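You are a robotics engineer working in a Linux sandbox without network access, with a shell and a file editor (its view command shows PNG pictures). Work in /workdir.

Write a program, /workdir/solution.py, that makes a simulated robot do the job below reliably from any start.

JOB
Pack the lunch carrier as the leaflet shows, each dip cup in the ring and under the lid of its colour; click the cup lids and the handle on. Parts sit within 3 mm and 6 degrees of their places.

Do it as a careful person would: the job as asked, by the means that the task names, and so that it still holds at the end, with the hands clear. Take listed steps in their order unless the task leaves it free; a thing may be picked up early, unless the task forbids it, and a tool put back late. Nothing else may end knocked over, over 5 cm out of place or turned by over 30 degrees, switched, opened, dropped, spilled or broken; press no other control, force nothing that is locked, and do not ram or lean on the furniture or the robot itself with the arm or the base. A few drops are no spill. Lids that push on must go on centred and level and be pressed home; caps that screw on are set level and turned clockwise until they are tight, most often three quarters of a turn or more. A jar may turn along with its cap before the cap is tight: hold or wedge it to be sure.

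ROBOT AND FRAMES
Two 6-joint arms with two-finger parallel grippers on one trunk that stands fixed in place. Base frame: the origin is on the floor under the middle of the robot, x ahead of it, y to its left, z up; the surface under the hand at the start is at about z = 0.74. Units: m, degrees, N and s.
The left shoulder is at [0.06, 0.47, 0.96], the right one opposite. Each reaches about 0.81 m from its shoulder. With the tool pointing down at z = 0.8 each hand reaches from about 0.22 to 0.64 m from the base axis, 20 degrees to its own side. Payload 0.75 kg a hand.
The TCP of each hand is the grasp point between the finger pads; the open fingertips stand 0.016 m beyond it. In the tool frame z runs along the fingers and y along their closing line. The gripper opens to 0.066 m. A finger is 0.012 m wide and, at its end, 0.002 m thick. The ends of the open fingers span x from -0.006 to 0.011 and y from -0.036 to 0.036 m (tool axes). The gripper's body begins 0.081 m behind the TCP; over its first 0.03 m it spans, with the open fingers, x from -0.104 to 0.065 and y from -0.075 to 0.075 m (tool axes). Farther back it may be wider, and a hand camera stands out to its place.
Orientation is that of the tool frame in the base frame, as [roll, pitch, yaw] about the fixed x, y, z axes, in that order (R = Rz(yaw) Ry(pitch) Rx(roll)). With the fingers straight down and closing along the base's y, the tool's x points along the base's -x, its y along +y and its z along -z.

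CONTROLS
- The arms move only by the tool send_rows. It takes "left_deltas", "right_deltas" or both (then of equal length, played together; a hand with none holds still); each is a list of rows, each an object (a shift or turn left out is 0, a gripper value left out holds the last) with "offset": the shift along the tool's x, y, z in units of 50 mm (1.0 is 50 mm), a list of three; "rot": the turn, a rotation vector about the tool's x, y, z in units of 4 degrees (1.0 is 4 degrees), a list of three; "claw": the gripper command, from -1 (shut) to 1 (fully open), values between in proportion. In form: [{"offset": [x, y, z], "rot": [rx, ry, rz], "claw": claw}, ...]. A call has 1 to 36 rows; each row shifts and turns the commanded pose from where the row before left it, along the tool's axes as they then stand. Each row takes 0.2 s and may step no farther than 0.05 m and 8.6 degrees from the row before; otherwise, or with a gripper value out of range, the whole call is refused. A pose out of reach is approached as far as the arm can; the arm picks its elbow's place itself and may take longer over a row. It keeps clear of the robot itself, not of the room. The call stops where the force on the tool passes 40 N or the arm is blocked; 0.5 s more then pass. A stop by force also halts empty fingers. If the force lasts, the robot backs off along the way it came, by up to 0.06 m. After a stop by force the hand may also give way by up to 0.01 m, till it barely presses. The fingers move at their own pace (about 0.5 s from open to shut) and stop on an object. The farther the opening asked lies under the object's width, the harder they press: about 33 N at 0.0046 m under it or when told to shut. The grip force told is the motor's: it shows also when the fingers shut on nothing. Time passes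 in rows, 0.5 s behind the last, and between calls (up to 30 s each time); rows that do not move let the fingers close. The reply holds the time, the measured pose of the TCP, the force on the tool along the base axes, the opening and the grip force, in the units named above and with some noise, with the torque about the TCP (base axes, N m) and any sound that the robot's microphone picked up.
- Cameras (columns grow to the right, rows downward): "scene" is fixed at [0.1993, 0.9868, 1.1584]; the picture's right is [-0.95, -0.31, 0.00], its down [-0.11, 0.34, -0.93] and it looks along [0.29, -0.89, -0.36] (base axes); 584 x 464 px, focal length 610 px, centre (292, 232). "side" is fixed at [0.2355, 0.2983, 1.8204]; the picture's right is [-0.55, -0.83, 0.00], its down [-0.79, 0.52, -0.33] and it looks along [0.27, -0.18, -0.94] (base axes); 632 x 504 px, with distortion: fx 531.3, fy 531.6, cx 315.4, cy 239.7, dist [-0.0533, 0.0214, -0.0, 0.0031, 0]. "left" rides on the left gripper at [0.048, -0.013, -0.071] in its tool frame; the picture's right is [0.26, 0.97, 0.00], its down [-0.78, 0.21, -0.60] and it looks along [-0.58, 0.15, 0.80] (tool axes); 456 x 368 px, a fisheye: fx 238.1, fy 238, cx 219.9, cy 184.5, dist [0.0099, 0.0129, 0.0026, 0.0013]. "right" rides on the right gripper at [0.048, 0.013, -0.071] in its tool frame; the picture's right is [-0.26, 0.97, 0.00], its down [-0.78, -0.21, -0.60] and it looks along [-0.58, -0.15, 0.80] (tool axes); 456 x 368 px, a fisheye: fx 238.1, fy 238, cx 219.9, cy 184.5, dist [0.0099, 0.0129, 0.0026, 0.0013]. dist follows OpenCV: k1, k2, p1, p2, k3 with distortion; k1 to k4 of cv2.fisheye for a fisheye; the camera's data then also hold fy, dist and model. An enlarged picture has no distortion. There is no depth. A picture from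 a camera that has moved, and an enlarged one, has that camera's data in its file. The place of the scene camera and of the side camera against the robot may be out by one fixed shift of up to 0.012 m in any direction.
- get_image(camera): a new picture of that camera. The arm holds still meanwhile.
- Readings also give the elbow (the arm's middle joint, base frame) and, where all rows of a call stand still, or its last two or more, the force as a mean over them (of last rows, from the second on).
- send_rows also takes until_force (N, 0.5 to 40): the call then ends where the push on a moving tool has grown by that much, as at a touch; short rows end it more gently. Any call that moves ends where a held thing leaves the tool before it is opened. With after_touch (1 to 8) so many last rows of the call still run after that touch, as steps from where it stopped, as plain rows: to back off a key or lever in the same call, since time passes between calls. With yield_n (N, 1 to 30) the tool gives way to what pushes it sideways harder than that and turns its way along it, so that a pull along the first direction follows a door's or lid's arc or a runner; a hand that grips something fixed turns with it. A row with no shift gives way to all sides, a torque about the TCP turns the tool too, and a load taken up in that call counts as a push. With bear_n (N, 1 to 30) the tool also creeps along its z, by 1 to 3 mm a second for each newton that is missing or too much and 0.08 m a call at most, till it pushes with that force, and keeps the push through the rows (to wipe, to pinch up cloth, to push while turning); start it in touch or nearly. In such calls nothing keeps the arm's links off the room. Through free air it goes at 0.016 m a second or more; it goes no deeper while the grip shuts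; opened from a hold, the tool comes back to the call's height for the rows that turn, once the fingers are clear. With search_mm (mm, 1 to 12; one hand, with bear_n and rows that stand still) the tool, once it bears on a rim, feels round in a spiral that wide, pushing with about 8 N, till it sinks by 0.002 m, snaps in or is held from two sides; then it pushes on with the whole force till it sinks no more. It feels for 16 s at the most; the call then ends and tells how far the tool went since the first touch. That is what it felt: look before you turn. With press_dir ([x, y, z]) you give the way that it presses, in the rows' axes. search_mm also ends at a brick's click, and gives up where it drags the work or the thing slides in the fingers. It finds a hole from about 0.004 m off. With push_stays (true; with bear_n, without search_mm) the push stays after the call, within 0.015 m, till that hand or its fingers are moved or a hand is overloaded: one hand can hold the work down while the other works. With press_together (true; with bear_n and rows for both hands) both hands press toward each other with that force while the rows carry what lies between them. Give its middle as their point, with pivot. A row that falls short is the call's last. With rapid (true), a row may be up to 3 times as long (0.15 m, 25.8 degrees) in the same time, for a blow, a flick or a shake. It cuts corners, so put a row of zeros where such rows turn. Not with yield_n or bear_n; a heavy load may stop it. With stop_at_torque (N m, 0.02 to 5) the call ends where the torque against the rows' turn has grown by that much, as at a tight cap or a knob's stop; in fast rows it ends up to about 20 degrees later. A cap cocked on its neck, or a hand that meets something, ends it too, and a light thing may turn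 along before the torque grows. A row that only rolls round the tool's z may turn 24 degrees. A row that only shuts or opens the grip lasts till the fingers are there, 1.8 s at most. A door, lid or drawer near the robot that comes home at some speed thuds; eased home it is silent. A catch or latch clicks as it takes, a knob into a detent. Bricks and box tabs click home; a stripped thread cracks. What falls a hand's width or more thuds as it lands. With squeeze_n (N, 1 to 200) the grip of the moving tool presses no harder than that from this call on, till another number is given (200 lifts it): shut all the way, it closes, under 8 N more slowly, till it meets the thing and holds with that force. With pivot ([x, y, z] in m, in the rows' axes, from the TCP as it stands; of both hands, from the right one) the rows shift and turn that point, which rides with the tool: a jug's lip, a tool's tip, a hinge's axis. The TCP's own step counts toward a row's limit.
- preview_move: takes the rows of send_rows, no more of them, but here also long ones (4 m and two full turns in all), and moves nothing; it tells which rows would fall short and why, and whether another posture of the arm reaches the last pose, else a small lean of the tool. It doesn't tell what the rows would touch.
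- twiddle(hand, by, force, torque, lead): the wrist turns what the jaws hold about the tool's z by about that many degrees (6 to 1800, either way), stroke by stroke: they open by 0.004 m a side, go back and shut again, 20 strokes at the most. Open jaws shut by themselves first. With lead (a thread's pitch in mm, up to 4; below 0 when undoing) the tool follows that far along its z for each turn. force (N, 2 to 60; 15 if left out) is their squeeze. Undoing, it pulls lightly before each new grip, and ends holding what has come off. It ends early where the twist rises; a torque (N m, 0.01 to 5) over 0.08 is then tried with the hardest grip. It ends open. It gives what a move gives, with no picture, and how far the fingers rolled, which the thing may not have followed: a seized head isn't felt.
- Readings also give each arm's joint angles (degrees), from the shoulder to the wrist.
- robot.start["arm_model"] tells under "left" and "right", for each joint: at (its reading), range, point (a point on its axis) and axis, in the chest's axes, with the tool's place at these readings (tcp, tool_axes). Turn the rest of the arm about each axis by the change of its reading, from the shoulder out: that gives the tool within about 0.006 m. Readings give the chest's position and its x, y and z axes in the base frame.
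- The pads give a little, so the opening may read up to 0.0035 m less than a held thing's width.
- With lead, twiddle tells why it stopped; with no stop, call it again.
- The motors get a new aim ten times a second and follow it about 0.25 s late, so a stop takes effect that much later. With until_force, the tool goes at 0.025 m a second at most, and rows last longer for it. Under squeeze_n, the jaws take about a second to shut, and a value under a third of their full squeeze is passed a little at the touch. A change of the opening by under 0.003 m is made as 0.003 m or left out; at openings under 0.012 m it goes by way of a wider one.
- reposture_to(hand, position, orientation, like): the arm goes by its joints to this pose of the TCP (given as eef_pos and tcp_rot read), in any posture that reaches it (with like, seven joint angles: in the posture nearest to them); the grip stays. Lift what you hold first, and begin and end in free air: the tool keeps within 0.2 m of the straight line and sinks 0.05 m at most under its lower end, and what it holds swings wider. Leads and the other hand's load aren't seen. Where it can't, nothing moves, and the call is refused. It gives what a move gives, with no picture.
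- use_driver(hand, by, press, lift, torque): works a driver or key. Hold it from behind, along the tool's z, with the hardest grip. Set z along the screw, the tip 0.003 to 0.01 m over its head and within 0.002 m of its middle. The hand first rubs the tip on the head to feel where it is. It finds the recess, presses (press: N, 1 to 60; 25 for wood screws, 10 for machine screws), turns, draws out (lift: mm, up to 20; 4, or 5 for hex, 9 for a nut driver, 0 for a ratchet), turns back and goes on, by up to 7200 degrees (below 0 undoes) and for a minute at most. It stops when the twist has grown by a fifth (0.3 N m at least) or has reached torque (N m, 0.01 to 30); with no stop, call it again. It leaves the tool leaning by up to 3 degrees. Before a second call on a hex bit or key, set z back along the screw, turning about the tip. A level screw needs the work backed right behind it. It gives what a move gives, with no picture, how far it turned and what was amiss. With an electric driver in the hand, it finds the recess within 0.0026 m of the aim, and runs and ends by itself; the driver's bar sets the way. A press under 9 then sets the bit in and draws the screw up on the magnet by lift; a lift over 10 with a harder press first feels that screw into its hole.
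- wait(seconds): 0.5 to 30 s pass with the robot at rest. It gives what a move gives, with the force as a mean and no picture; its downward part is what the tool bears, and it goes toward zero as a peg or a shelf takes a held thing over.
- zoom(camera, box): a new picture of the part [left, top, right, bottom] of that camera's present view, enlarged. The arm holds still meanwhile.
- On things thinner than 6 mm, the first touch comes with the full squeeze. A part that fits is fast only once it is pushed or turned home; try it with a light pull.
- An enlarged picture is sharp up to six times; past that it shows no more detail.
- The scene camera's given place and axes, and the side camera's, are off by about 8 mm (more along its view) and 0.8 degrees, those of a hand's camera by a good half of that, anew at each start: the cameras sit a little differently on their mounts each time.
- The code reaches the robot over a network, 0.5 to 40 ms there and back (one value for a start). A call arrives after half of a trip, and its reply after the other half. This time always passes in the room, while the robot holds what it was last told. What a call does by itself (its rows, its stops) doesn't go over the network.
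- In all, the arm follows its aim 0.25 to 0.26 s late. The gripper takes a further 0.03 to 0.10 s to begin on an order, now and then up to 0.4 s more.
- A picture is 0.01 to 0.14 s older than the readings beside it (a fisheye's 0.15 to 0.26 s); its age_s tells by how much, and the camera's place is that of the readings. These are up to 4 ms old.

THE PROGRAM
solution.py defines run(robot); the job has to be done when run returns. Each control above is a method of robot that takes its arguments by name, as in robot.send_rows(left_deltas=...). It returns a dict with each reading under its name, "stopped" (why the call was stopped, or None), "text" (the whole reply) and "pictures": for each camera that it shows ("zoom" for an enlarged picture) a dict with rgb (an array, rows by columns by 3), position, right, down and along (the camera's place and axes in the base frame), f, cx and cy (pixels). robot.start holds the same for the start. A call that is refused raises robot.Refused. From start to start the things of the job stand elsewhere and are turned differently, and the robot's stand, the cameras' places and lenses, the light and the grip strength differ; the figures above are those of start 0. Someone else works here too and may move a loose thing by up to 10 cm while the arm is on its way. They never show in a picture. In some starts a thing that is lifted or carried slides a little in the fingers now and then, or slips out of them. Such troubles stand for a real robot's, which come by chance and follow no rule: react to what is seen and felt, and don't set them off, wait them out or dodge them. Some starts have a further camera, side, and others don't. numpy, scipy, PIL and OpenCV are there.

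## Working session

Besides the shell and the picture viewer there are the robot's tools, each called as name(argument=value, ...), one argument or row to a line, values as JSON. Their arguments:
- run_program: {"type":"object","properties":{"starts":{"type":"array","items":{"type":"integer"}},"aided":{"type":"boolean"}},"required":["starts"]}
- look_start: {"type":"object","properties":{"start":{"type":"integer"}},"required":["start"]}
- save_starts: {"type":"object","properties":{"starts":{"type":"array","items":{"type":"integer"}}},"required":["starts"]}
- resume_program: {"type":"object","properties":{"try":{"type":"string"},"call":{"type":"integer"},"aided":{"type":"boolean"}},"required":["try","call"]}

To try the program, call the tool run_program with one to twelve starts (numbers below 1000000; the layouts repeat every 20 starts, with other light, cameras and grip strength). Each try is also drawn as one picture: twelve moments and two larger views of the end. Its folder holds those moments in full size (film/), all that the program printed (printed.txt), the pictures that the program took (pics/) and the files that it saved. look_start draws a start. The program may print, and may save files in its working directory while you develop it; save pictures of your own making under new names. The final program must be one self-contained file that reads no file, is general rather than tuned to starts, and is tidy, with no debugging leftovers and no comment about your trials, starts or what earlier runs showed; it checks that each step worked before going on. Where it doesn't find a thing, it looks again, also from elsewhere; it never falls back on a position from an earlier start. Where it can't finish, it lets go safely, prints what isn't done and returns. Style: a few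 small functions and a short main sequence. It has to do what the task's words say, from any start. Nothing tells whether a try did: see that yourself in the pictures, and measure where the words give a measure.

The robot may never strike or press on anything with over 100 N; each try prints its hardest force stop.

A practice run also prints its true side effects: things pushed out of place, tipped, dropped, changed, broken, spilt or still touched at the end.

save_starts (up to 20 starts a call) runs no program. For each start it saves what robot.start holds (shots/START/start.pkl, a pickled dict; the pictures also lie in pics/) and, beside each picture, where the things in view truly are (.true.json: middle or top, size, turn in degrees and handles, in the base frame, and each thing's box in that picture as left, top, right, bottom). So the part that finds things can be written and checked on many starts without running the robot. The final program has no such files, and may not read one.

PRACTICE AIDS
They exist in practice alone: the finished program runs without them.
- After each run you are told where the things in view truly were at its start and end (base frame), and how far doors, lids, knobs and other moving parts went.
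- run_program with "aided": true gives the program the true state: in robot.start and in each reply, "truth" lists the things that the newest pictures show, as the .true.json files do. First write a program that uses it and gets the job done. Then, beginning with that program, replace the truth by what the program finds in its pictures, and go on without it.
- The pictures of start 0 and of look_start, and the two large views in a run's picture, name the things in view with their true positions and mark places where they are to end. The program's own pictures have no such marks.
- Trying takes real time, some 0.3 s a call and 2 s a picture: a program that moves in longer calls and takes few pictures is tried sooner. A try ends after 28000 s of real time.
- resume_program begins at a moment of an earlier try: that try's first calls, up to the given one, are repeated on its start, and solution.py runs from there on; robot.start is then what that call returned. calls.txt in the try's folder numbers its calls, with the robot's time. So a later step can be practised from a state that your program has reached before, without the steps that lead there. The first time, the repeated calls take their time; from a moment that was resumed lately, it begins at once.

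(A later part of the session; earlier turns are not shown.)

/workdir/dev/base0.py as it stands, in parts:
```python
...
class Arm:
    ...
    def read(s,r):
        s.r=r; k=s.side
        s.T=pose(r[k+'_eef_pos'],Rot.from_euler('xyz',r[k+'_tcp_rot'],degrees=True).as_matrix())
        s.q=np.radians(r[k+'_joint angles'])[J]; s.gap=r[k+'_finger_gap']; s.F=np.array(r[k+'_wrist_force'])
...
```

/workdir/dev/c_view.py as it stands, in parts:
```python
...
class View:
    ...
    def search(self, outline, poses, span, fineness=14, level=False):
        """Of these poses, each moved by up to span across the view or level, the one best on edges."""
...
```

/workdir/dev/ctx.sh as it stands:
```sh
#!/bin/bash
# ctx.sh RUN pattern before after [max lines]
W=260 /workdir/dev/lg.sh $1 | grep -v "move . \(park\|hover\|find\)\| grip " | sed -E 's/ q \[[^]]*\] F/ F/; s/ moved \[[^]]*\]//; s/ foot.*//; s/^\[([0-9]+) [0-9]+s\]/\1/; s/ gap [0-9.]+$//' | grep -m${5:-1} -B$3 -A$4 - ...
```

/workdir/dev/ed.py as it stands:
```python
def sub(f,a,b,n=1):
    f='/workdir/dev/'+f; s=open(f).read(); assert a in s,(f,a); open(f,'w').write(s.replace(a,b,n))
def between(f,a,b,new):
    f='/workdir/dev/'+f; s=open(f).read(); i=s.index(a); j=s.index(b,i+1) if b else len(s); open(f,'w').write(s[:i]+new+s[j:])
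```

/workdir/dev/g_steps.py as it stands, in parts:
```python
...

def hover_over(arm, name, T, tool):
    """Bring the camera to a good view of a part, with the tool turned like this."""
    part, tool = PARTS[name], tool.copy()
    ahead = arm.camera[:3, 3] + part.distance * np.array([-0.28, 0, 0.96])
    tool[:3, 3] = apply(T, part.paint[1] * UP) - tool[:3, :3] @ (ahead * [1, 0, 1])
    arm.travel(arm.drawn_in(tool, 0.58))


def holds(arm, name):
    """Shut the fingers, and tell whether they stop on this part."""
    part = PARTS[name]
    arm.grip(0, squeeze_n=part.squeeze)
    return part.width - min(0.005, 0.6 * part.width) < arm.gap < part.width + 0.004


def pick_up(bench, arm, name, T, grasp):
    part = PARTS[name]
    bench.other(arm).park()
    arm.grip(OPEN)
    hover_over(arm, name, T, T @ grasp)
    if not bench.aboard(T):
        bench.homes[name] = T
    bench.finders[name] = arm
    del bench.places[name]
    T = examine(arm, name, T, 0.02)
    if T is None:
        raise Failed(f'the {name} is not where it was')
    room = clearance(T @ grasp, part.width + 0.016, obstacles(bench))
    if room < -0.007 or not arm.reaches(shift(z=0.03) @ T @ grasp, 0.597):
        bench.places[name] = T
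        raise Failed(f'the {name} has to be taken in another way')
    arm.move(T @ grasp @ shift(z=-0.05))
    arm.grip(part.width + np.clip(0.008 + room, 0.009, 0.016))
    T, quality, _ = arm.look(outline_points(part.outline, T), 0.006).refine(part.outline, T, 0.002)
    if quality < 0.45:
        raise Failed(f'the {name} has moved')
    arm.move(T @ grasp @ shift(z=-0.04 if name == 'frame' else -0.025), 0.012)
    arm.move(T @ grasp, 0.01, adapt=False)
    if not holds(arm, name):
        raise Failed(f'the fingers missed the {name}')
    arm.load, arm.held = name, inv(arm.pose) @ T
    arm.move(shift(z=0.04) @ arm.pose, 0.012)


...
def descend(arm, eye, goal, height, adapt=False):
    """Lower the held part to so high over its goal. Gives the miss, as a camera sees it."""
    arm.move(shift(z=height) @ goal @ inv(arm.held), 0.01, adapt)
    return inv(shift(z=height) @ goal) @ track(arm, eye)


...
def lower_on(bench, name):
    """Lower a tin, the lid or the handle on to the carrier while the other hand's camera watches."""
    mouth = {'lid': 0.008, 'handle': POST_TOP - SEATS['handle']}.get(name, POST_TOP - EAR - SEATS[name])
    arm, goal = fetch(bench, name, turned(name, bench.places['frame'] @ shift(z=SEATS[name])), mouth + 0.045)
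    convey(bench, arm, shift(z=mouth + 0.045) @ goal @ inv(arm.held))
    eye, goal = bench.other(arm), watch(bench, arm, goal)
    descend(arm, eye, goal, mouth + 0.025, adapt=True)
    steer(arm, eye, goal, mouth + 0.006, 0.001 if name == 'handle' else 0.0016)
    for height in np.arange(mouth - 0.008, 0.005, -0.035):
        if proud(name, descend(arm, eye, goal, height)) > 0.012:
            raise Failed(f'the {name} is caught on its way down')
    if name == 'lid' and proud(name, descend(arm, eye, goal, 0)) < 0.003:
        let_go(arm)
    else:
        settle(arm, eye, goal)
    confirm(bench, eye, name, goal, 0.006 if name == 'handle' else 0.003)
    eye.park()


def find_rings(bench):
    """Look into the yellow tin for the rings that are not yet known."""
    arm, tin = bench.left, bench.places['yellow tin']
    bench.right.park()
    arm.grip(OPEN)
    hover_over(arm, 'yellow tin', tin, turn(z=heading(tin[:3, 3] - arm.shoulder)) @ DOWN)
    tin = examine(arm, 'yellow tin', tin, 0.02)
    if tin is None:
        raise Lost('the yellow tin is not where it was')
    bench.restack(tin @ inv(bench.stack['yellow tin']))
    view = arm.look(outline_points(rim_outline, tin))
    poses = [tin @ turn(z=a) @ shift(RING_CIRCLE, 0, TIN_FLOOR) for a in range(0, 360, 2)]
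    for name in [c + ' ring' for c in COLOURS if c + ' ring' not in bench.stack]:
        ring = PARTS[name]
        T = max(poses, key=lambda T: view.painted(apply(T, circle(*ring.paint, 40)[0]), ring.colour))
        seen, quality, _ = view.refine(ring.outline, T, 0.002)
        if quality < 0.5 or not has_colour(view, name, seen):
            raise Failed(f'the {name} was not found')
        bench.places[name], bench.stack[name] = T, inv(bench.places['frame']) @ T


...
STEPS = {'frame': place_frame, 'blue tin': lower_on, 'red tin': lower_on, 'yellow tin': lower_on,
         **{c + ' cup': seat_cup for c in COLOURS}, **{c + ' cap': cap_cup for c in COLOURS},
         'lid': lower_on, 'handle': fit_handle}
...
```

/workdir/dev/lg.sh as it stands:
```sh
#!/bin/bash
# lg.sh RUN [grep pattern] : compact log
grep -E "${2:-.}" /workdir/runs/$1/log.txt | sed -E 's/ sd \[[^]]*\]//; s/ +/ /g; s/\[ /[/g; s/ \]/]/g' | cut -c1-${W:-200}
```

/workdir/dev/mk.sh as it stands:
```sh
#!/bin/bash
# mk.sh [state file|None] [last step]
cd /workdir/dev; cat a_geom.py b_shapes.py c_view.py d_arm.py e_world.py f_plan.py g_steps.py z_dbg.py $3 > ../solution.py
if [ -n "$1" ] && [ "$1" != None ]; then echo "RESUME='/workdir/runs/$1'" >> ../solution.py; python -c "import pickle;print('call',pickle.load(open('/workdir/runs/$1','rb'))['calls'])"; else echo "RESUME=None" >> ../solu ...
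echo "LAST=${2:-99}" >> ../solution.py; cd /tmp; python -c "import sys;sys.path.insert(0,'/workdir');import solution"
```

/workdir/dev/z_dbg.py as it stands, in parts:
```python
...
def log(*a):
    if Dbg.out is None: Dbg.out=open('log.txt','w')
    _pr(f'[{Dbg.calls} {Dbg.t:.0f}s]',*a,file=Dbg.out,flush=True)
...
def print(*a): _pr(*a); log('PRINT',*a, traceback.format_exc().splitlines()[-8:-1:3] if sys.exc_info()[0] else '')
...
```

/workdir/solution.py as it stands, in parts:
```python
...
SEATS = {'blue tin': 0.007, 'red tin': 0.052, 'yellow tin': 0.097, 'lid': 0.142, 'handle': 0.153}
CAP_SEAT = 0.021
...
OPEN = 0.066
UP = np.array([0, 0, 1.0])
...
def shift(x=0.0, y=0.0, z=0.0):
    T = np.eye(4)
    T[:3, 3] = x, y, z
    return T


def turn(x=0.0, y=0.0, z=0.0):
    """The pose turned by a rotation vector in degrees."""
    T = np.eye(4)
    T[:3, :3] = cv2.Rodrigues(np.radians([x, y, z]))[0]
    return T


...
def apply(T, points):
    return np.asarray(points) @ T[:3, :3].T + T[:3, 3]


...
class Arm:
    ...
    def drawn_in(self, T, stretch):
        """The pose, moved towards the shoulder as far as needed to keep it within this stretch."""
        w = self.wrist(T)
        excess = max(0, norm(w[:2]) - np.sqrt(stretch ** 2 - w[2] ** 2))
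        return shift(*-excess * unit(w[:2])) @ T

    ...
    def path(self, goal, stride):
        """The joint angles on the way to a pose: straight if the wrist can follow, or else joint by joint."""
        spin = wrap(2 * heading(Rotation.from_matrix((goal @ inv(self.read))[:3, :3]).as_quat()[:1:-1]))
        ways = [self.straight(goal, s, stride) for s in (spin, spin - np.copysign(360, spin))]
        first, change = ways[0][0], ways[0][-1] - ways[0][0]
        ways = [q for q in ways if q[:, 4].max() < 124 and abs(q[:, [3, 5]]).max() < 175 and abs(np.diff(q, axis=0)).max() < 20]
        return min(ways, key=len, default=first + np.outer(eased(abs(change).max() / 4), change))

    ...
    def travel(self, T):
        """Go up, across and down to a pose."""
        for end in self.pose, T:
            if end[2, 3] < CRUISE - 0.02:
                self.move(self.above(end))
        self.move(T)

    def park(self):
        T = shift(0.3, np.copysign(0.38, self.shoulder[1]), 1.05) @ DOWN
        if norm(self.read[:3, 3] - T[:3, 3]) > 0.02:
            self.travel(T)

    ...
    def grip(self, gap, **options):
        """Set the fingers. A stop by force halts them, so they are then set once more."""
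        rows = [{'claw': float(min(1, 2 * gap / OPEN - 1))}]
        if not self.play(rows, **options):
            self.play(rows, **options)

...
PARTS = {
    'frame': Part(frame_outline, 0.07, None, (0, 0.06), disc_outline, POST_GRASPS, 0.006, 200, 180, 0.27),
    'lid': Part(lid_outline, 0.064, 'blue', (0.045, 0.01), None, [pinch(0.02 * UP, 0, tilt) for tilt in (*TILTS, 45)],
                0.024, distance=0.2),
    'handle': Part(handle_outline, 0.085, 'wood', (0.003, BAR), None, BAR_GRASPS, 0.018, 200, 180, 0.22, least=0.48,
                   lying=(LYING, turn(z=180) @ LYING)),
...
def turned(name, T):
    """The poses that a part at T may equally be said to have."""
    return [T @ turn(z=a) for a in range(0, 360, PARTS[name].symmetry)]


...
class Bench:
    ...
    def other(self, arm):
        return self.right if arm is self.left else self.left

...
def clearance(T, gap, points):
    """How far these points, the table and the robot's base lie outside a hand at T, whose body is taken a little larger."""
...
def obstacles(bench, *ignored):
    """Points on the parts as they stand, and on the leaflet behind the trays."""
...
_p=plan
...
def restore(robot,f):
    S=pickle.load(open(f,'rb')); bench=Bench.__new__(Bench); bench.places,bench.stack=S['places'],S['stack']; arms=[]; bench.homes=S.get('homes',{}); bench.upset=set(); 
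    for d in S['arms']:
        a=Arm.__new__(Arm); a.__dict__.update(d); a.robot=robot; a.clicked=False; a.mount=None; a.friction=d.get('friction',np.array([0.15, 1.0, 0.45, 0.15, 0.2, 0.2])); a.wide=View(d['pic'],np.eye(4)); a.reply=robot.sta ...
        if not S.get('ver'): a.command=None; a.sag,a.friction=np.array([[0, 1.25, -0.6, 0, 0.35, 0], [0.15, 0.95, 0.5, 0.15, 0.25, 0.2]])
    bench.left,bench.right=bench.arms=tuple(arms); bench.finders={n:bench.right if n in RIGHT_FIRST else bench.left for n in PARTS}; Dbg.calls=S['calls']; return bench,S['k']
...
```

```bash
cd /workdir/dev; for r in 052_start84 052_start91; do W=230 ./lg.sh $r | sed -E 's/ moved \[[^]]*\]//; s/ foot.*//' | grep -B12 -A1 "fingers missed" | cut -c1-200; echo; done; ./ctx.sh 052_start93 "PRINT" 22 25
```

```text
[37 35s] plan yellow cap 0.3s None
[37 35s] plan yellow cap 0.4s right start [520.3 -376.2 744.] yaw -90.0 lean [0. 0.] axis [0.0, 0.0, -1.0] goal [300. 1.5 740.] yaw -30.0 lean [0. 0.] clear 22 27
[38 60s] grip r (0.066,) gap 65.9 force 0.0
[39 64s] move r hover_over to [520.3 -381. 1020.] miss [0.6 -0.3 -4.9] 0.7deg q [-1. 93. 102.] F [3.4 0.5 2.4] gap 65.9
[40 66s] move r hover_over to [520.3 -381. 834.8] miss [1.5 -0.2 2.8] 0.3deg q [-1. 62. 102.] F [1.8 0.8 3.3] gap 65.9
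[41 66s] fit#17 examine<pick_up yellow cap q 0.71 [519.3 -378.1 736.9] yaw -90.0 lean [4.3 0.3] | true [519. -376. 745.] yaw -24.0 tilt 0
[42 67s] move r pick_up to [519.1 -379.7 804.9] miss [-0.5 -0.7 0.9] 0.2deg q [-1. 57. 102.] F [1.8 -0.9 4.4] gap 65.9
[43 68s] grip r (np.float64(0.055),) gap 55.1 force 0.0
[44 68s] fit#18 pick_up<fetch yellow cap q 0.74 [518.9 -376.8 738.7] yaw -90.0 lean [0.3 0.] | true [519. -376. 745.] yaw -24.0 tilt 0
[45 70s] move r pick_up to [518.9 -380. 781.7] miss [-0.2 0.9 -0.3] 0.2deg q [-2. 54. 103.] F [3.2 0.5 4.] gap 55.1
[46 71s] move r pick_up to [518.9 -380.2 756.7] miss [-0.3 -0. -0.2] 0.4deg q [-2. 52. 103.] F [-9.5 -0.8 6.7] gap 54.8
[47 74s] grip r (0,) gap 0.0 force 0.1
[47 74s] PRINT Trouble: the fingers missed the yellow cap. [' set_down(bench, *fetch(bench, name, [T for spot in spots for T in turned(name, spot)], 0.035))', ' pick_up(bench, *passing[:-1])', " raise
[48 74s] ANCHOR

[70 104s] fit#21 examine<scan frame q 0.77 [432.7 230.8 741.6] yaw 177.4 lean [0.1 0.1] | true [434. 233. 824.] yaw -3.0 tilt 0
[70 104s] plan yellow cap 0.3s left start [283.5 139.2 745.7] yaw -135.0 lean [-0. -0.] axis [0.0, 0.0, -1.0] goal [410. 427.5 744.] yaw -75.0 lean [0. 0.] clear 28 17
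[71 107s] grip l (0.066,) gap 66.1 force 0.2
[72 113s] move l hover_over to [280.2 135.9 1020.] miss [1.9 -1.5 -0.8] 0.5deg q [-0. 84. 80.] F [-6.4 10.9 -4.1] gap 66.1
[73 115s] move l hover_over to [280.2 135.9 827.] miss [-1.1 1.4 -1.1] 0.2deg q [-0. 50. 80.] F [1.9 -2.3 5.1] gap 66.1
[74 115s] fit#22 examine<pick_up yellow cap q 0.69 [288.8 124.3 738.] yaw -135.0 lean [2.4 -0.1] | true [290. 128. 745.] yaw 32.0 tilt 0
[75 117s] move l pick_up to [286.4 122.9 806.] miss [-0.9 -0.1 -0.9] 0.6deg q [0. 49. 80.] F [-5.7 8.6 3.3] gap 66.1
[76 118s] grip l (np.float64(0.055),) gap 55.1 force 0.0
[77 118s] fit#23 pick_up<fetch yellow cap q 0.70 [288.6 125.3 738.8] yaw -135.0 lean [0.2 -0.1] | true [290. 128. 745.] yaw 32.0 tilt 0
[78 119s] move l pick_up to [286.2 123. 781.8] miss [-1. -0.6 0.5] 0.3deg q [-0. 45. 80.] F [0. -1.8 5.3] gap 55.1
[79 121s] move l pick_up to [286.2 122.9 756.8] miss [-0.7 -0.7 -0.1] 0.3deg q [-0. 41. 80.] F [1.2 -2.4 4.7] gap 55.1
[80 123s] grip l (0,) gap 0.0 force 24.2
[80 123s] PRINT Trouble: the fingers missed the yellow cap. [' set_down(bench, *fetch(bench, name, [T for spot in spots for T in turned(name, spot)], 0.035))', ' pick_up(bench, *way[:-1])', " raise Fa
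[81 125s] grip l (0.009,) gap 9.9 force 0.1

547 move l watch to [328.6 284.5 1014.2] miss [-0.2 -2. 3.6] 0.9deg F [-6.7 4.6 -1.9]
548 fit#144 track<watch lid q 0.74 [355.3 114.9 941.] yaw 60.1 lean [-0.4 1.] | true [355. 114. 957.] yaw -60.0 tilt 1
549 fit#145 see_past<watch frame q 0.60 [360.8 107.2 740.] yaw -179.8 lean [-0.3 0.2] | true [361. 105. 824.] yaw 0.0 tilt 0
550 fit#146 track<watch lid q 0.73 [355.2 114.9 941.2] yaw 60.1 lean [-0.2 0.8] | true [355. 114. 957.] yaw -60.0 tilt 1
551 move r descend to [364.5 94.3 942.] miss [0.1 0.7 0.4] 0.1deg F [8.5 18.2 -0.9]
552 fit#147 track<descend lid q 0.71 [361. 107.4 919.1] yaw 60.5 lean [-0.2 0.2] | true [362. 106. 935.] yaw -60.0 tilt 1
552 MISS lid h 33 [1.4 0. 3.6] [-0.1 -0.3 0.2]
553 move r descend to [364. 93.8 919.9] miss [-0.7 0.2 0.7] 0.4deg F [1.2 2.1 3.5]
554 fit#148 track<descend lid q 0.71 [360.1 106.1 897.] yaw 60.7 lean [0.1 0.2] | true [361. 105. 912.] yaw -60.0 tilt 1
554 MISS lid h 14 [-0.2 0.1 0.5] [-0.2 -0. 0.4]
555 move r descend to [363.5 94. 906.1] miss [0.1 0.9 1.9] 0.3deg F [-0.4 1.6 4.1]
556 fit#149 track<descend lid q 0.72 [360.4 108. 885.] yaw 59.0 lean [-1.3 0.1] | true [361. 106. 900.] yaw -60.0 tilt 2
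556 MISS lid h 0 [1.7 0.8 2.4] [0.6 -1.2 -1.3]
557 move r lower_on to [363.8 93.6 908.9] miss [1. 1.2 0.3] 0.5deg F [-9.6 -17. -2.1]
559 fit#150 track<lower_on lid q 0.72 [360.2 108.5 885.4] yaw 60.5 lean [-2.6 -1.3] | true [361. 106. 901.] yaw -59.0 tilt 3
560 move r lower_on to [363.8 93.6 905.9] miss [-0.4 1.7 2.3] 0.5deg F [9.3 21.6 -1.8]
562 fit#151 track<lower_on lid q 0.69 [361. 107.7 886.9] yaw 60.8 lean [-4.3 0.] | true [362. 105. 902.] yaw -58.0 tilt 5
563 move r lower_on to [363.8 93.6 903.9] miss [0.2 0.6 5.] 0.6deg F [-4.3 -6.9 4.3]
565 fit#152 track<lower_on lid q 0.71 [361.3 108.9 884.5] yaw 58.7 lean [-2.6 0.2] | true [362. 107. 900.] yaw -59.0 tilt 3
567 move r let_go to [350.6 70.8 947.] miss [0.8 2.3 4.] 0.7deg F [8.3 15.9 -0.7]
568 fit#153 confirm<confirm lid q 0.73 [361.1 109. 884.7] yaw 60.2 lean [-2.6 0.] | true [362. 107. 900.] yaw -59.0 tilt 3
568 CONFIRM lid [2.8 0.7 2.2] [1.3 -2.3 -0.] proud 5.1
568 PRINT Trouble: the lid does not sit well. [" confirm(bench, eye, name, goal, 0.006 if name == 'handle' else 0.003)", ' try: _cf(bench,eye,name,goa
570 ANCHOR
572 move r let_go to [338.2 46.2 993.] miss [0.3 -0. 4.1] 0.5deg F [7.3 14.4 -0.7]
575 ANCHOR
575 plan lid 0.5s left start [361.1 109. 884.7] yaw -149.8 lean [-2.6 0.] axis [0.0, 0.0, -1.0] goal [360.3 106.2 882.5] yaw -149.7 lean [-0. 0.] clea
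578 fit#154 examine<pick_up lid q 0.80 [362. 111.5 884.8] yaw -149.7 lean [-2.3 -0.1] | true [362. 107. 900.] yaw -59.0 tilt 3
579 move l pick_up to [359.1 108.8 970.7] miss [-0.7 1.3 -1.7] 0.6deg F [10.2 -12.6 1.9]
581 fit#155 pick_up<fetch lid q 0.72 [362.2 111.9 884.2] yaw -149.7 lean [-1.9 -0.2] | true [362. 107. 900.] yaw -59.0 tilt 3
582 move l pick_up to [359.5 108.2 945.1] miss [-0.9 -0.5 2.1] 0.1deg F [0.9 -0.1 4.]
583 move l pick_up to [359.4 109. 920.1] miss [1.7 0.7 0.7] 0.3deg F [0.6 -1.6 4.3]
585 move l pick_up to [361.1 109.8 960.3] miss [0. -0.1 -4.6] 0.6deg F [-0.8 -1. -7.3]
586 move l convey to [361.1 109.7 985.7] miss [0.5 -1.2 -1.2] 0.4deg F [0.4 -1.3 -7.5]
587 move l convey to [359.1 105.3 985.7] miss [-0.2 -1.7 0.9] 0.3deg F [11.3 -12.7 0.9]
588 move l convey to [359.1 105.3 971.7] miss [0.8 1.8 -3.] 0.1deg F [3. -3.9 -1.]
590 move r watch to [329.9 -104.3 1033.7] miss [0.8 -0. -1.2] 0.3deg F [-8.4 -12.5 -6.1]
591 fit#156 track<watch lid q 0.63 [368.3 95.4 929.7] yaw -149.7 lean [-1.8 0.2] | true [361. 104. 949.] yaw -59.0 tilt 2
592 fit#157 see_past<watch frame q 0.63 [368.1 94.4 737.9] yaw -179.4 lean [-0.4 -0.4] | true [360. 105. 824.] yaw 0.0 tilt 0
593 fit#158 track<watch lid q 0.61 [369.6 94.8 929.6] yaw -152.1 lean [-1.6 0.4] | true [361. 104. 949.] yaw -59.0 tilt 2
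594 move l descend to [359.4 106. 950.9] miss [0.6 -0.1 2.] 0.3deg F [4.8 -6.6 2.2]
595 fit#159 track<descend lid q 0.60 [369.4 91.1 914.] yaw -149.3 lean [0.1 -0.] | true [361. 102. 932.] yaw -56.0 tilt 0
595 MISS lid h 33 [1. 1.6 1.9] [0.1 -0.1 0.1]
596 move l descend to [360.1 107.7 932.] miss [0.8 0.1 0.1] 0.4deg F [0.9 -2.7 3.9]
597 fit#160 track<descend lid q 0.59 [370.4 92.9 893.4] yaw -149.7 lean [-0. 0.] | true [361. 104. 912.] yaw -57.0 tilt 0
597 MISS lid h 14 [-0.8 0.6 0.3] [-0. 0. -0.3]
598 move l descend to [359.8 107.9 917.8] miss [0.3 0.6 1.1] 0.1deg F [2.8 -2.3 6.8]
599 fit#161 track<descend lid q 0.59 [369.5 93.1 879.8] yaw -149.4 lean [0.1 0.] | true [361. 104. 899.] yaw -57.0 tilt 0
```

```bash
cd /workdir/dev; cat chk.py; cat > /tmp/lid.py <<'E'
import re,glob,sys,numpy as np
for d in sorted(glob.glob('/workdir/runs/04[5-8]_*')+glob.glob('/workdir/runs/05[2-9]_*')):
    try: L=open(d+'/log.txt').read().splitlines()
    except: continue
    def true(l):
        m=re.search(r'true \[([^]]*)\] yaw (\S+) tilt (\S+) foot \[([^]]*)\]',l); return (np.array(m[1].split(),float),m[3],m[4]) if m else None
    out=[]
    for i,l in enumerate(L):
        if 'CONFIRM lid' in l:
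            t=true(L[i-1]); fr=[true(x) for x in L[:i] if 'see_past<watch frame' in x][-1]
            out.append(f"{t[0][:2]-fr[0][:2]} z {t[0][2]:.0f} tilt {t[1]} [{t[2]}] seen {l.split('lid')[1].strip()}")
    arm=[l.split()[5] for l in L if 'plan lid' in l and 'None' not in l]
    ax=[re.search(r'axis (\[[^]]*\])',l)[1] for l in L if 'plan lid' in l and 'None' not in l]
    stir=sum('track<lower_on lid' in l for l in L)
    print(d[-11:],arm[-1:],ax[-1:],stir,' || '.join(out))
E
python /tmp/lid.py | sed -E 's/ +/ /g'
```

```text
"""chk.py RUNPREFIX : judge ends from the saved truth"""
import sys,glob,re,os
for d in sorted(glob.glob(f'/workdir/runs/{sys.argv[1]}*')):
    print(os.path.basename(d),os.listdir(d)[:0],end=' ')
    if os.path.exists(d+'/log.txt'):
        L=open(d+'/log.txt').read()
        print('snaps',len(re.findall('HEARD.*snap',L)),'other',[l[:50] for l in re.findall('HEARD (.*)',L) if 'snap' not in l],'stops',L.count('STOPPED'),'short',L.count('SHORT'),'err',L.count('ERROR'))
045_start50 ['left'] ['[0.71, 0.0, -0.71]'] 1 [0. 0.] z 897 tilt 0 [0.882, 0.913] seen [ 0.2 -0.7 0.9] [-0.3 0.1 0. ] proud 1.3
045_start51 ['left'] ['[0.59, 0.0, -0.81]'] 1 [ 1. -1.] z 897 tilt 0 [0.882, 0.913] seen [0.6 0.4 0.4] [-0.3 0.1 -0. ] proud 0.8
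045_start52 [] [] 0 
045_start53 ['right'] ['[0.59, 0.0, -0.81]'] 1 [1. 0.] z 897 tilt 0 [0.882, 0.913] seen [ 0.8 0. -0.1] [-0.2 0.4 -0. ] proud 0.4
045_start54 ['right'] ['[0.59, 0.0, -0.81]'] 1 [ 0. -2.] z 897 tilt 0 [0.882, 0.913] seen [-1.1 -0.8 0.2] [-0.2 0.2 -0. ] proud 0.5
045_start55 ['right'] ['[0.41, 0.0, -0.91]'] 1 [-2. 0.] z 897 tilt 0 [0.882, 0.913] seen [ 0.3 0.9 -0.1] [-0.2 0.5 0. ] proud 0.5
045_start56 ['right'] ['[0.59, 0.0, -0.81]'] 4 [ 0. -1.] z 897 tilt 0 [0.882, 0.913] seen [-0.5 0.8 -0.5] [-0.4 0.2 0. ] proud -0.1
045_start57 ['right'] ['[0.41, 0.0, -0.91]'] 1 [-2. 0.] z 897 tilt 0 [0.882, 0.913] seen [ 0.2 1.2 -0.1] [-0.1 0.4 -0. ] proud 0.4
045_start58 ['right'] ['[0.21, 0.0, -0.98]'] 1 [-2. -1.] z 898 tilt 0 [0.882, 0.913] seen [-1.6 0.8 -0.1] [-0.4 0.2 -0. ] proud 0.4
045_start59 ['left'] ['[0.59, 0.0, -0.81]'] 1 [1. 0.] z 897 tilt 0 [0.882, 0.913] seen [-0. 0.5 1.1] [-0.3 0.2 0. ] proud 1.6
045_start60 ['right'] ['[0.71, 0.0, -0.71]'] 4 [-1. 0.] z 897 tilt 0 [0.882, 0.913] seen [0.8 1. 0.3] [-0.1 1.2 -0. ] proud 1.6
045_start61 ['right'] ['[0.41, 0.0, -0.91]'] 1 [0. 0.] z 897 tilt 0 [0.882, 0.913] seen [-1.1 -0. -0.3] [-0.4 0.1 -0. ] proud 0.2
046_start52 ['right'] ['[0.59, 0.0, -0.81]'] 0 [-1. 0.] z 898 tilt 1 [0.882, 0.915] seen [1.1 0.9 0.6] [-0. -0.5 -0. ] proud 1.1
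046_start55 ['right'] ['[0.41, 0.0, -0.91]'] 1 [2. 0.] z 897 tilt 0 [0.882, 0.913] seen [ 1.2 -1.2 0.2] [-0.3 0.2 -0. ] proud 0.6
046_start62 ['right'] ['[0.71, 0.0, -0.71]'] 0 [0. 0.] z 897 tilt 0 [0.882, 0.913] seen [0.1 1. 0.3] [ 0.1 -0.1 -0. ] proud 0.4
046_start63 ['right'] ['[0.41, 0.0, -0.91]'] 0 [1. 1.] z 898 tilt 0 [0.882, 0.914] seen [ 1.3 -0.2 1.1] [ 0.1 -0. 0. ] proud 1.2
046_start64 ['right'] ['[0.41, 0.0, -0.91]'] 0 [0. 0.] z 897 tilt 0 [0.882, 0.913] seen [ 0.3 0.2 -0.5] [-0.9 0.2 -0. ] proud 0.5
046_start65 ['right'] ['[0.59, 0.0, -0.81]'] 0 [ 0. -1.] z 897 tilt 0 [0.882, 0.913] seen [-0.3 0.8 0. ] [-0.2 0. -0. ] proud 0.2
046_start66 ['right'] ['[0.0, 0.0, -1.0]'] 2 [-1. -2.] z 897 tilt 0 [0.882, 0.913] seen [ 0. -1.9 0.2] [-0.3 0.1 -0. ] proud 0.6
046_start67 ['right'] ['[0.41, 0.0, -0.91]'] 0 [0. 0.] z 897 tilt 0 [0.882, 0.913] seen [ 0.5 0.4 -0.4] [-0.6 1. -0. ] proud 0.9
046_start68 ['left'] ['[0.71, 0.0, -0.71]'] 0 [ 0. -1.] z 897 tilt 0 [0.882, 0.913] seen [ 0.9 -1. 1.3] [ 0. 0.2 -0. ] proud 1.5
046_start69 ['right'] ['[0.59, 0.0, -0.81]'] 0 [ 0. -2.] z 897 tilt 0 [0.882, 0.913] seen [-1.2 -0.4 -0.3] [-0.1 0.1 -0. ] proud -0.1
046_start70 ['left'] ['[0.71, 0.0, -0.71]'] 0 [2. 0.] z 898 tilt 0 [0.882, 0.913] seen [-0.1 3.6 -0.8] [-0.3 -0.2 0. ] proud -0.4
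046_start71 ['left'] ['[0.59, 0.0, -0.81]'] 0 [ 1. -1.] z 898 tilt 1 [0.882, 0.915] seen [1.6 0.4 1.6] [-0.1 -0.3 0. ] proud 2.0
047_start72 [] [] 0 
047_start73 ['right'] ['[0.59, 0.0, -0.81]'] 0 [0. 1.] z 898 tilt 0 [0.882, 0.914] seen [0.2 0.7 0.5] [-0.2 -0.3 -0. ] proud 0.9
047_start74 ['right'] ['[0.59, 0.0, -0.81]'] 1 [0. 0.] z 897 tilt 0 [0.882, 0.913] seen [-0.7 1.3 0. ] [-0.3 0.2 -0. ] proud 0.4
047_start75 ['right'] ['[0.41, 0.0, -0.91]'] 1 [0. 0.] z 897 tilt 0 [0.882, 0.913] seen [-0. -0.4 -0.6] [-0.4 0.2 -0. ] proud -0.1
047_start76 ['right'] ['[0.59, 0.0, -0.81]'] 0 [-1. 0.] z 897 tilt 0 [0.882, 0.913] seen [ 0.1 -0.4 0. ] [-0.6 0.9 -0. ] proud 1.3
047_start77 ['right'] ['[0.41, 0.0, -0.91]'] 1 [2. 1.] z 897 tilt 0 [0.882, 0.913] seen [ 1.5 -1. 0.4] [-0.1 0.3 -0. ] proud 0.7
047_start78 ['right'] ['[0.21, 0.0, -0.98]'] 0 [1. 0.] z 898 tilt 0 [0.882, 0.914] seen [-0.3 -0.5 0.9] [ 0.1 0.4 -0. ] proud 1.3
047_start79 ['left'] ['[0.59, 0.0, -0.81]'] 0 [0. 0.] z 897 tilt 0 [0.882, 0.913] seen [ 0.7 -0.3 0.8] [-0.3 0.2 0. ] proud 1.2
047_start80 ['right'] ['[0.71, 0.0, -0.71]'] 3 [1. 2.] z 897 tilt 0 [0.882, 0.913] seen [ 2.1 -0.1 -0. ] [-0.1 0.8 0. ] proud 0.9
047_start81 ['right'] ['[0.41, 0.0, -0.91]'] 0 [0. 1.] z 899 tilt 0 [0.883, 0.915] seen [-0.4 -0.2 1.3] [-0.2 0.3 0. ] proud 1.6
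047_start82 [] [] 0 
047_start83 ['left'] ['[0.0, 0.0, -1.0]'] 2 [-1. 2.] z 900 tilt 3 [0.881, 0.92] seen [2.6 2.1 3.1] [ 1. -2.3 -0. ] proud 5.8 || [-1. -1.] z 898 tilt 0 [0.882, 0.914] seen [-0.5 -0.2 1. ] [ 0.1 -0.1 -0. ] proud 1.2
048_start14 ['right'] ['[0.59, 0.0, -0.81]'] 0 [1. 0.] z 897 tilt 0 [0.882, 0.913] seen [-0.2 0.1 -0.1] [-0.6 0.5 -0. ] proud 0.7
048_start29 ['right'] ['[0.59, 0.0, -0.81]'] 0 [1. 0.] z 897 tilt 0 [0.882, 0.913] seen [-0.1 -0.7 0.3] [-0.2 -0. -0. ] proud 0.5
048_start48 ['left'] ['[0.0, 0.0, -1.0]'] 4 [-1. -2.] z 900 tilt 3 [0.879, 0.92] seen [ 1.9 -0.9 2.2] [-0.3 -2.5 0. ] proud 5.0 || [-1. 1.] z 897 tilt 0 [0.882, 0.913] seen [-0.5 0.1 -0.5] [-1.3 0.3 -0. ] proud 1.0
048_start49 ['right'] ['[0.59, 0.0, -0.81]'] 1 [ 1. -1.] z 897 tilt 0 [0.882, 0.913] seen [ 0.2 -1.2 -0.3] [-0.3 0.1 -0. ] proud 0.0
048_start53 ['right'] ['[0.59, 0.0, -0.81]'] 0 [ 0. -1.] z 897 tilt 0 [0.882, 0.913] seen [ 0.9 -0.3 0.5] [-0. 0.2 -0. ] proud 0.7
048_start56 ['right'] ['[0.59, 0.0, -0.81]'] 0 [0. 1.] z 897 tilt 0 [0.882, 0.913] seen [ 0.4 0.8 -0.8] [-0.3 0.5 0. ] proud -0.1
/048_start6 ['right'] ['[0.0, 0.0, -1.0]'] 0 [0. 0.] z 897 tilt 0 [0.882, 0.913] seen [-0.1 -0.6 0.1] [ 0.4 0.2 -0. ] proud 0.6
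048_start66 ['right'] ['[0.0, 0.0, -1.0]'] 1 [0. 0.] z 897 tilt 0 [0.882, 0.913] seen [-0.5 0.3 -0.7] [-0.4 0. -0. ] proud -0.3
048_start72 [] [] 0 
048_start77 ['right'] ['[0.41, 0.0, -0.91]'] 0 [0. 0.] z 899 tilt 0 [0.883, 0.914] seen [ 0.6 -0.6 1.2] [-0.2 0.4 -0. ] proud 1.8
048_start82 ['right'] ['[0.71, 0.0, -0.71]'] 1 [2. 1.] z 897 tilt 0 [0.882, 0.913] seen [ 1.6 -0.4 -0.5] [-0.6 0.1 -0. ] proud 0.2
048_start83 ['right'] ['[0.41, 0.0, -0.91]'] 0 [-1. 0.] z 899 tilt 0 [0.883, 0.914] seen [1. 0.2 1.7] [-0. 0.3 -0. ] proud 2.0
052_start84 ['right'] ['[0.41, 0.0, -0.91]'] 0 [-1. -1.] z 897 tilt 0 [0.882, 0.913] seen [-0.6 0.4 0.3] [ 0. 0.3 -0. ] proud 0.7
052_start85 ['right'] ['[0.59, 0.0, -0.81]'] 0 [0. 1.] z 897 tilt 0 [0.882, 0.913] seen [ 1.2 -0.1 0.4] [ 0.1 -0.1 0. ] proud 0.6
052_start86 ['right'] ['[0.0, 0.0, -1.0]'] 0 [0. 1.] z 897 tilt 0 [0.882, 0.913] seen [-0.5 0.3 -1. ] [-0.1 -0.3 -0. ] proud -0.6
052_start87 ['right'] ['[0.41, 0.0, -0.91]'] 3 [1. 0.] z 897 tilt 0 [0.882, 0.913] seen [ 0.7 -0.2 0.2] [-0.3 0.4 -0. ] proud 0.7
052_start88 ['left'] ['[0.71, 0.0, -0.71]'] 2 [1. 0.] z 897 tilt 0 [0.882, 0.913] seen [0.2 0.6 0.2] [ 0.2 0.2 -0. ] proud 0.4
052_start89 ['right'] ['[0.59, 0.0, -0.81]'] 0 [ 2. -1.] z 897 tilt 0 [0.882, 0.913] seen [-0.1 -1.1 0. ] [-0.2 0.3 -0. ] proud 0.4
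052_start90 ['left'] ['[0.71, 0.0, -0.71]'] 2 [ 2. -1.] z 897 tilt 0 [0.882, 0.913] seen [1.8 1.1 0.6] [-0.2 0.2 -0. ] proud 0.9
052_start91 ['left'] ['[0.59, 0.0, -0.81]'] 0 [ 0. -1.] z 897 tilt 0 [0.882, 0.913] seen [ 0.3 -1. 0.7] [-0. 0.2 0. ] proud 0.8
052_start92 ['right'] ['[0.59, 0.0, -0.81]'] 0 [1. 0.] z 897 tilt 0 [0.882, 0.913] seen [ 1. -0.3 0. ] [-0.2 0.1 -0. ] proud 0.3
052_start93 ['left'] ['[0.0, 0.0, -1.0]'] 3 [1. 2.] z 900 tilt 3 [0.879, 0.92] seen [2.8 0.7 2.2] [ 1.3 -2.3 -0. ] proud 5.1 || [ 1. -1.] z 898 tilt 0 [0.882, 0.914] seen [-1.1 -1.3 0.2] [ 1. -0.6 -0. ] proud 1.6
052_start94 ['right'] ['[0.59, 0.0, -0.81]'] 1 [ 1. -1.] z 897 tilt 0 [0.882, 0.913] seen [ 0.1 -0.6 -0.2] [-0.2 0.2 -0. ] proud 0.1
052_start95 ['right'] ['[0.41, 0.0, -0.91]'] 0 [1. 0.] z 897 tilt 0 [0.882, 0.913] seen [ 0.6 -0.2 0.2] [-0.2 0.1 -0. ] proud 0.5
```

```bash
cd /workdir/dev; cat > /tmp/e1.py <<'E'
import sys; sys.path.insert(0,'/workdir/dev')
from ed import *
between('g_steps.py',"def hover_over(","def holds(",'''def hover_over(bench, arm, name, T, tool):
    """Bring the open hand, turned like this tool pose, as near to a good view of a part as its neighbours allow."""
    part, points, tool = PARTS[name], obstacles(bench, name), tool.copy()
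    ahead = arm.camera[:3, 3] + part.distance * np.array([-0.28, 0, 0.96])
    tool[:3, 3] = apply(T, part.paint[1] * UP) - tool[:3, :3] @ (ahead * [1, 0, 1])
    poses = [arm.drawn_in(shift(z=rise) @ tool, 0.58) for rise in np.arange(0, 0.2, 0.01)]
    bench.other(arm).park()
    arm.grip(OPEN)
    arm.travel(next((pose for pose in poses if clearance(pose, OPEN, points) > 0.002), poses[-1]))


''')
sub('g_steps.py',"""    part = PARTS[name]
    bench.other(arm).park()
    arm.grip(OPEN)
    hover_over(arm, name, T, T @ grasp)
""","""    part = PARTS[name]
    hover_over(bench, arm, name, T, T @ grasp)
""")
sub('g_steps.py',"""    bench.other(arm).park()
    arm.grip(OPEN)
    hover_over(arm, name, T, T @ tip)
""","""    hover_over(bench, arm, name, T, T @ tip)
""")
sub('g_steps.py',"""    bench.other(arm).park()
    arm.grip(OPEN)
    hover_over(arm, name, T, turn(""","""    hover_over(bench, arm, name, T, turn(""")
sub('g_steps.py',"""    bench.right.park()
    arm.grip(OPEN)
    hover_over(arm, 'yellow tin',""","""    hover_over(bench, arm, 'yellow tin',""")
sub('g_steps.py',"descend(arm, eye, goal, 0)) < 0.003","descend(arm, eye, goal, -0.002)) < 0.005")
E
python /tmp/e1.py; grep -n "hover_over" g_steps.py; cat > /tmp/p4.py <<'E'
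# how often would hover be raised in past runs?
import sys,pickle,glob; sys.path.insert(0,'/workdir')
import os; os.chdir('/tmp')
import solution as S
from solution import *
class R: start={}; Refused=Exception
for run in sorted(glob.glob('/workdir/runs/052_*')):
  out=[]
  for st,name in zip(range(1,13),STEPS):
    bench,k=restore(R,f'{run}/state{st}.pkl')
    if name not in bench.places or name=='frame': continue
    if name in SEATS: goals=turned(name,bench.places['frame']@shift(z=SEATS[name])); lift=.06; ig=()
    else:
        c=PARTS[name].colour
        if c+' ring' not in bench.places: continue
        goals=[bench.places[c+' ring']@shift(z=CAP_SEAT*name.endswith('cap'))]; lift=.07; ig=(c+' ring',c+' cup')
    w=S._p(bench,name,goals,lift,*ig)
    if not w: continue
    arm,_,T,grasp,_=w; got=[]
    for a in bench.arms: a.park=lambda:0; a.grip=lambda g:0; a.travel=got.append
    hover_over(bench,arm,name,T,T@grasp)
    out.append(f"{clearance(got[0],OPEN,obstacles(bench,name))*1e3:.0f}")
  print(run[-7:],*out)
E
./mk.sh; OMP_NUM_THREADS=1 python /tmp/p4.py 2>&1 | grep -v PRINT
```

```text
5:def hover_over(bench, arm, name, T, tool):
25:    hover_over(bench, arm, name, T, T @ grasp)
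207:    hover_over(bench, arm, name, T, T @ tip)
223:    hover_over(bench, arm, name, T, turn(z=heading(middle - arm.shoulder)) @ DOWN)
319:    hover_over(bench, arm, 'yellow tin', tin, turn(z=heading(tin[:3, 3] - arm.shoulder)) @ DOWN)
start84 139 100 103 46 48 11 43 116 108 35
start85 115 105 75 54 59 62 108 61 42 93
start86 90 105 96 23 56 48 61 55 84 64
start87 115 102 66 60 58 34 99 62 101 104
start88 93 84 66 31 56 36 71 87 4 62
start89 108 102 63 41 53 59 57 48 40 92
start90 111 103 81 60 52 75 58 3 96
start91 94 102 86 48 53 56 87 45 22 62
start92 112 104 65 25 57 12 64 45 62 109
start93 109 106 60 55 28 59 54 94 68 120
start94 107 81 58 48 50 51 64 89 73 118
start95 95 100 93 46 54 40 111 56 95 124
```

View /workdir/runs/052_start91/film.png

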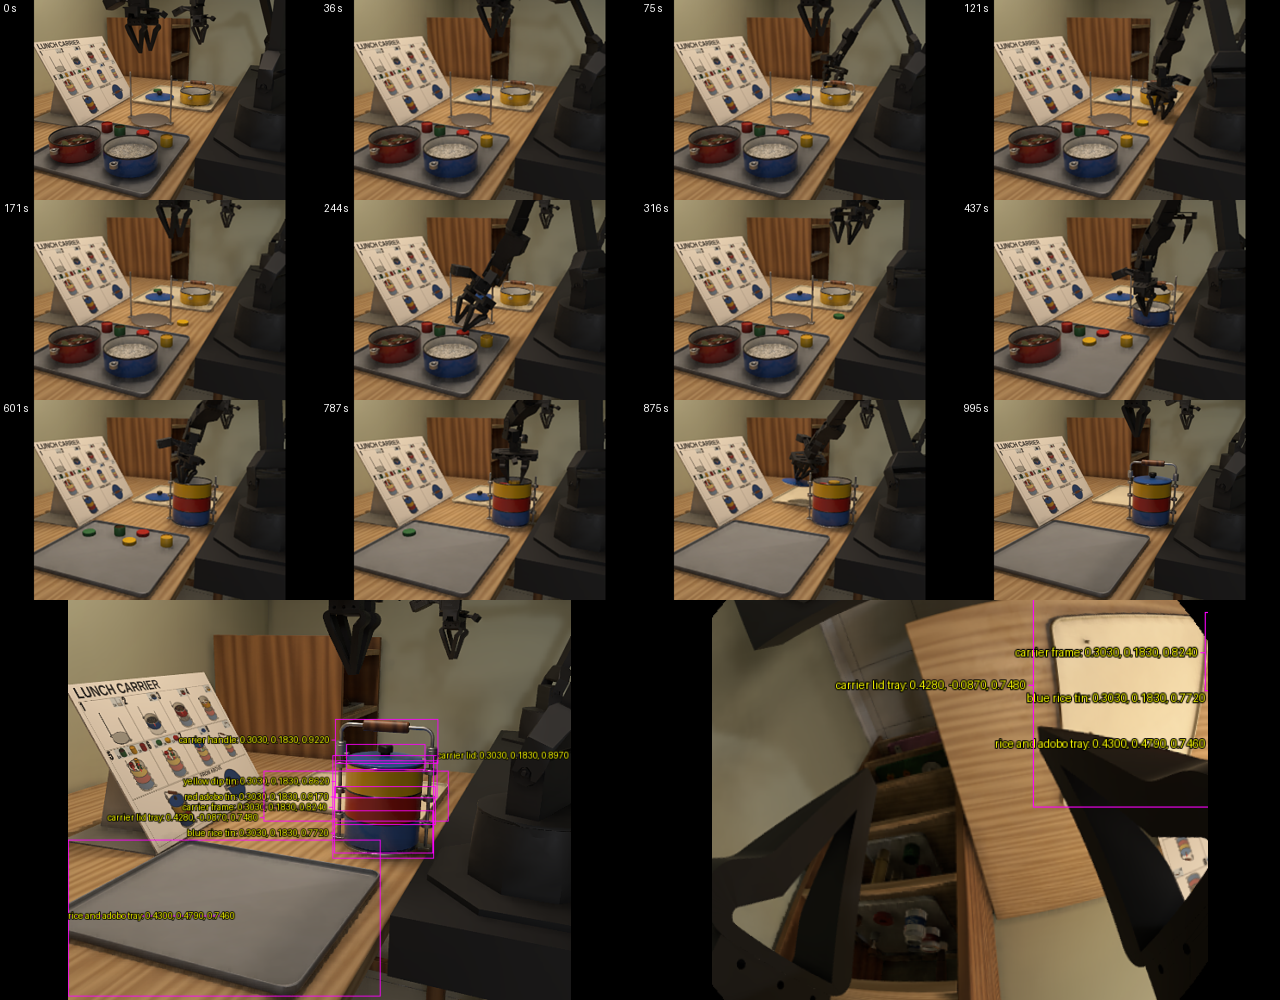

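View /workdir/start0/pics/000_side.png

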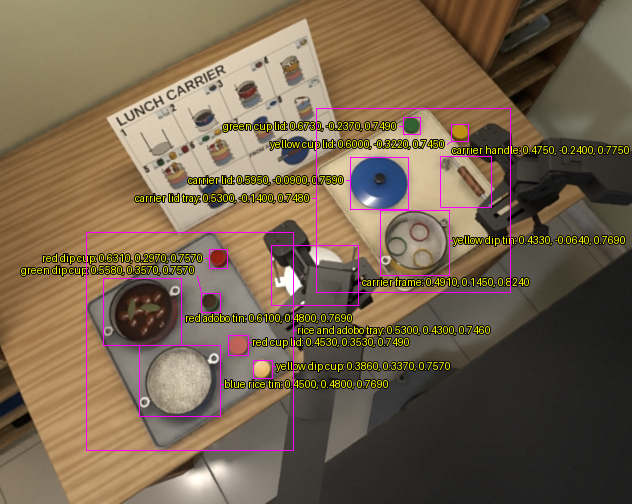

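```bash
cd /workdir/dev; ./mk.sh
```

```text
(no output)
```

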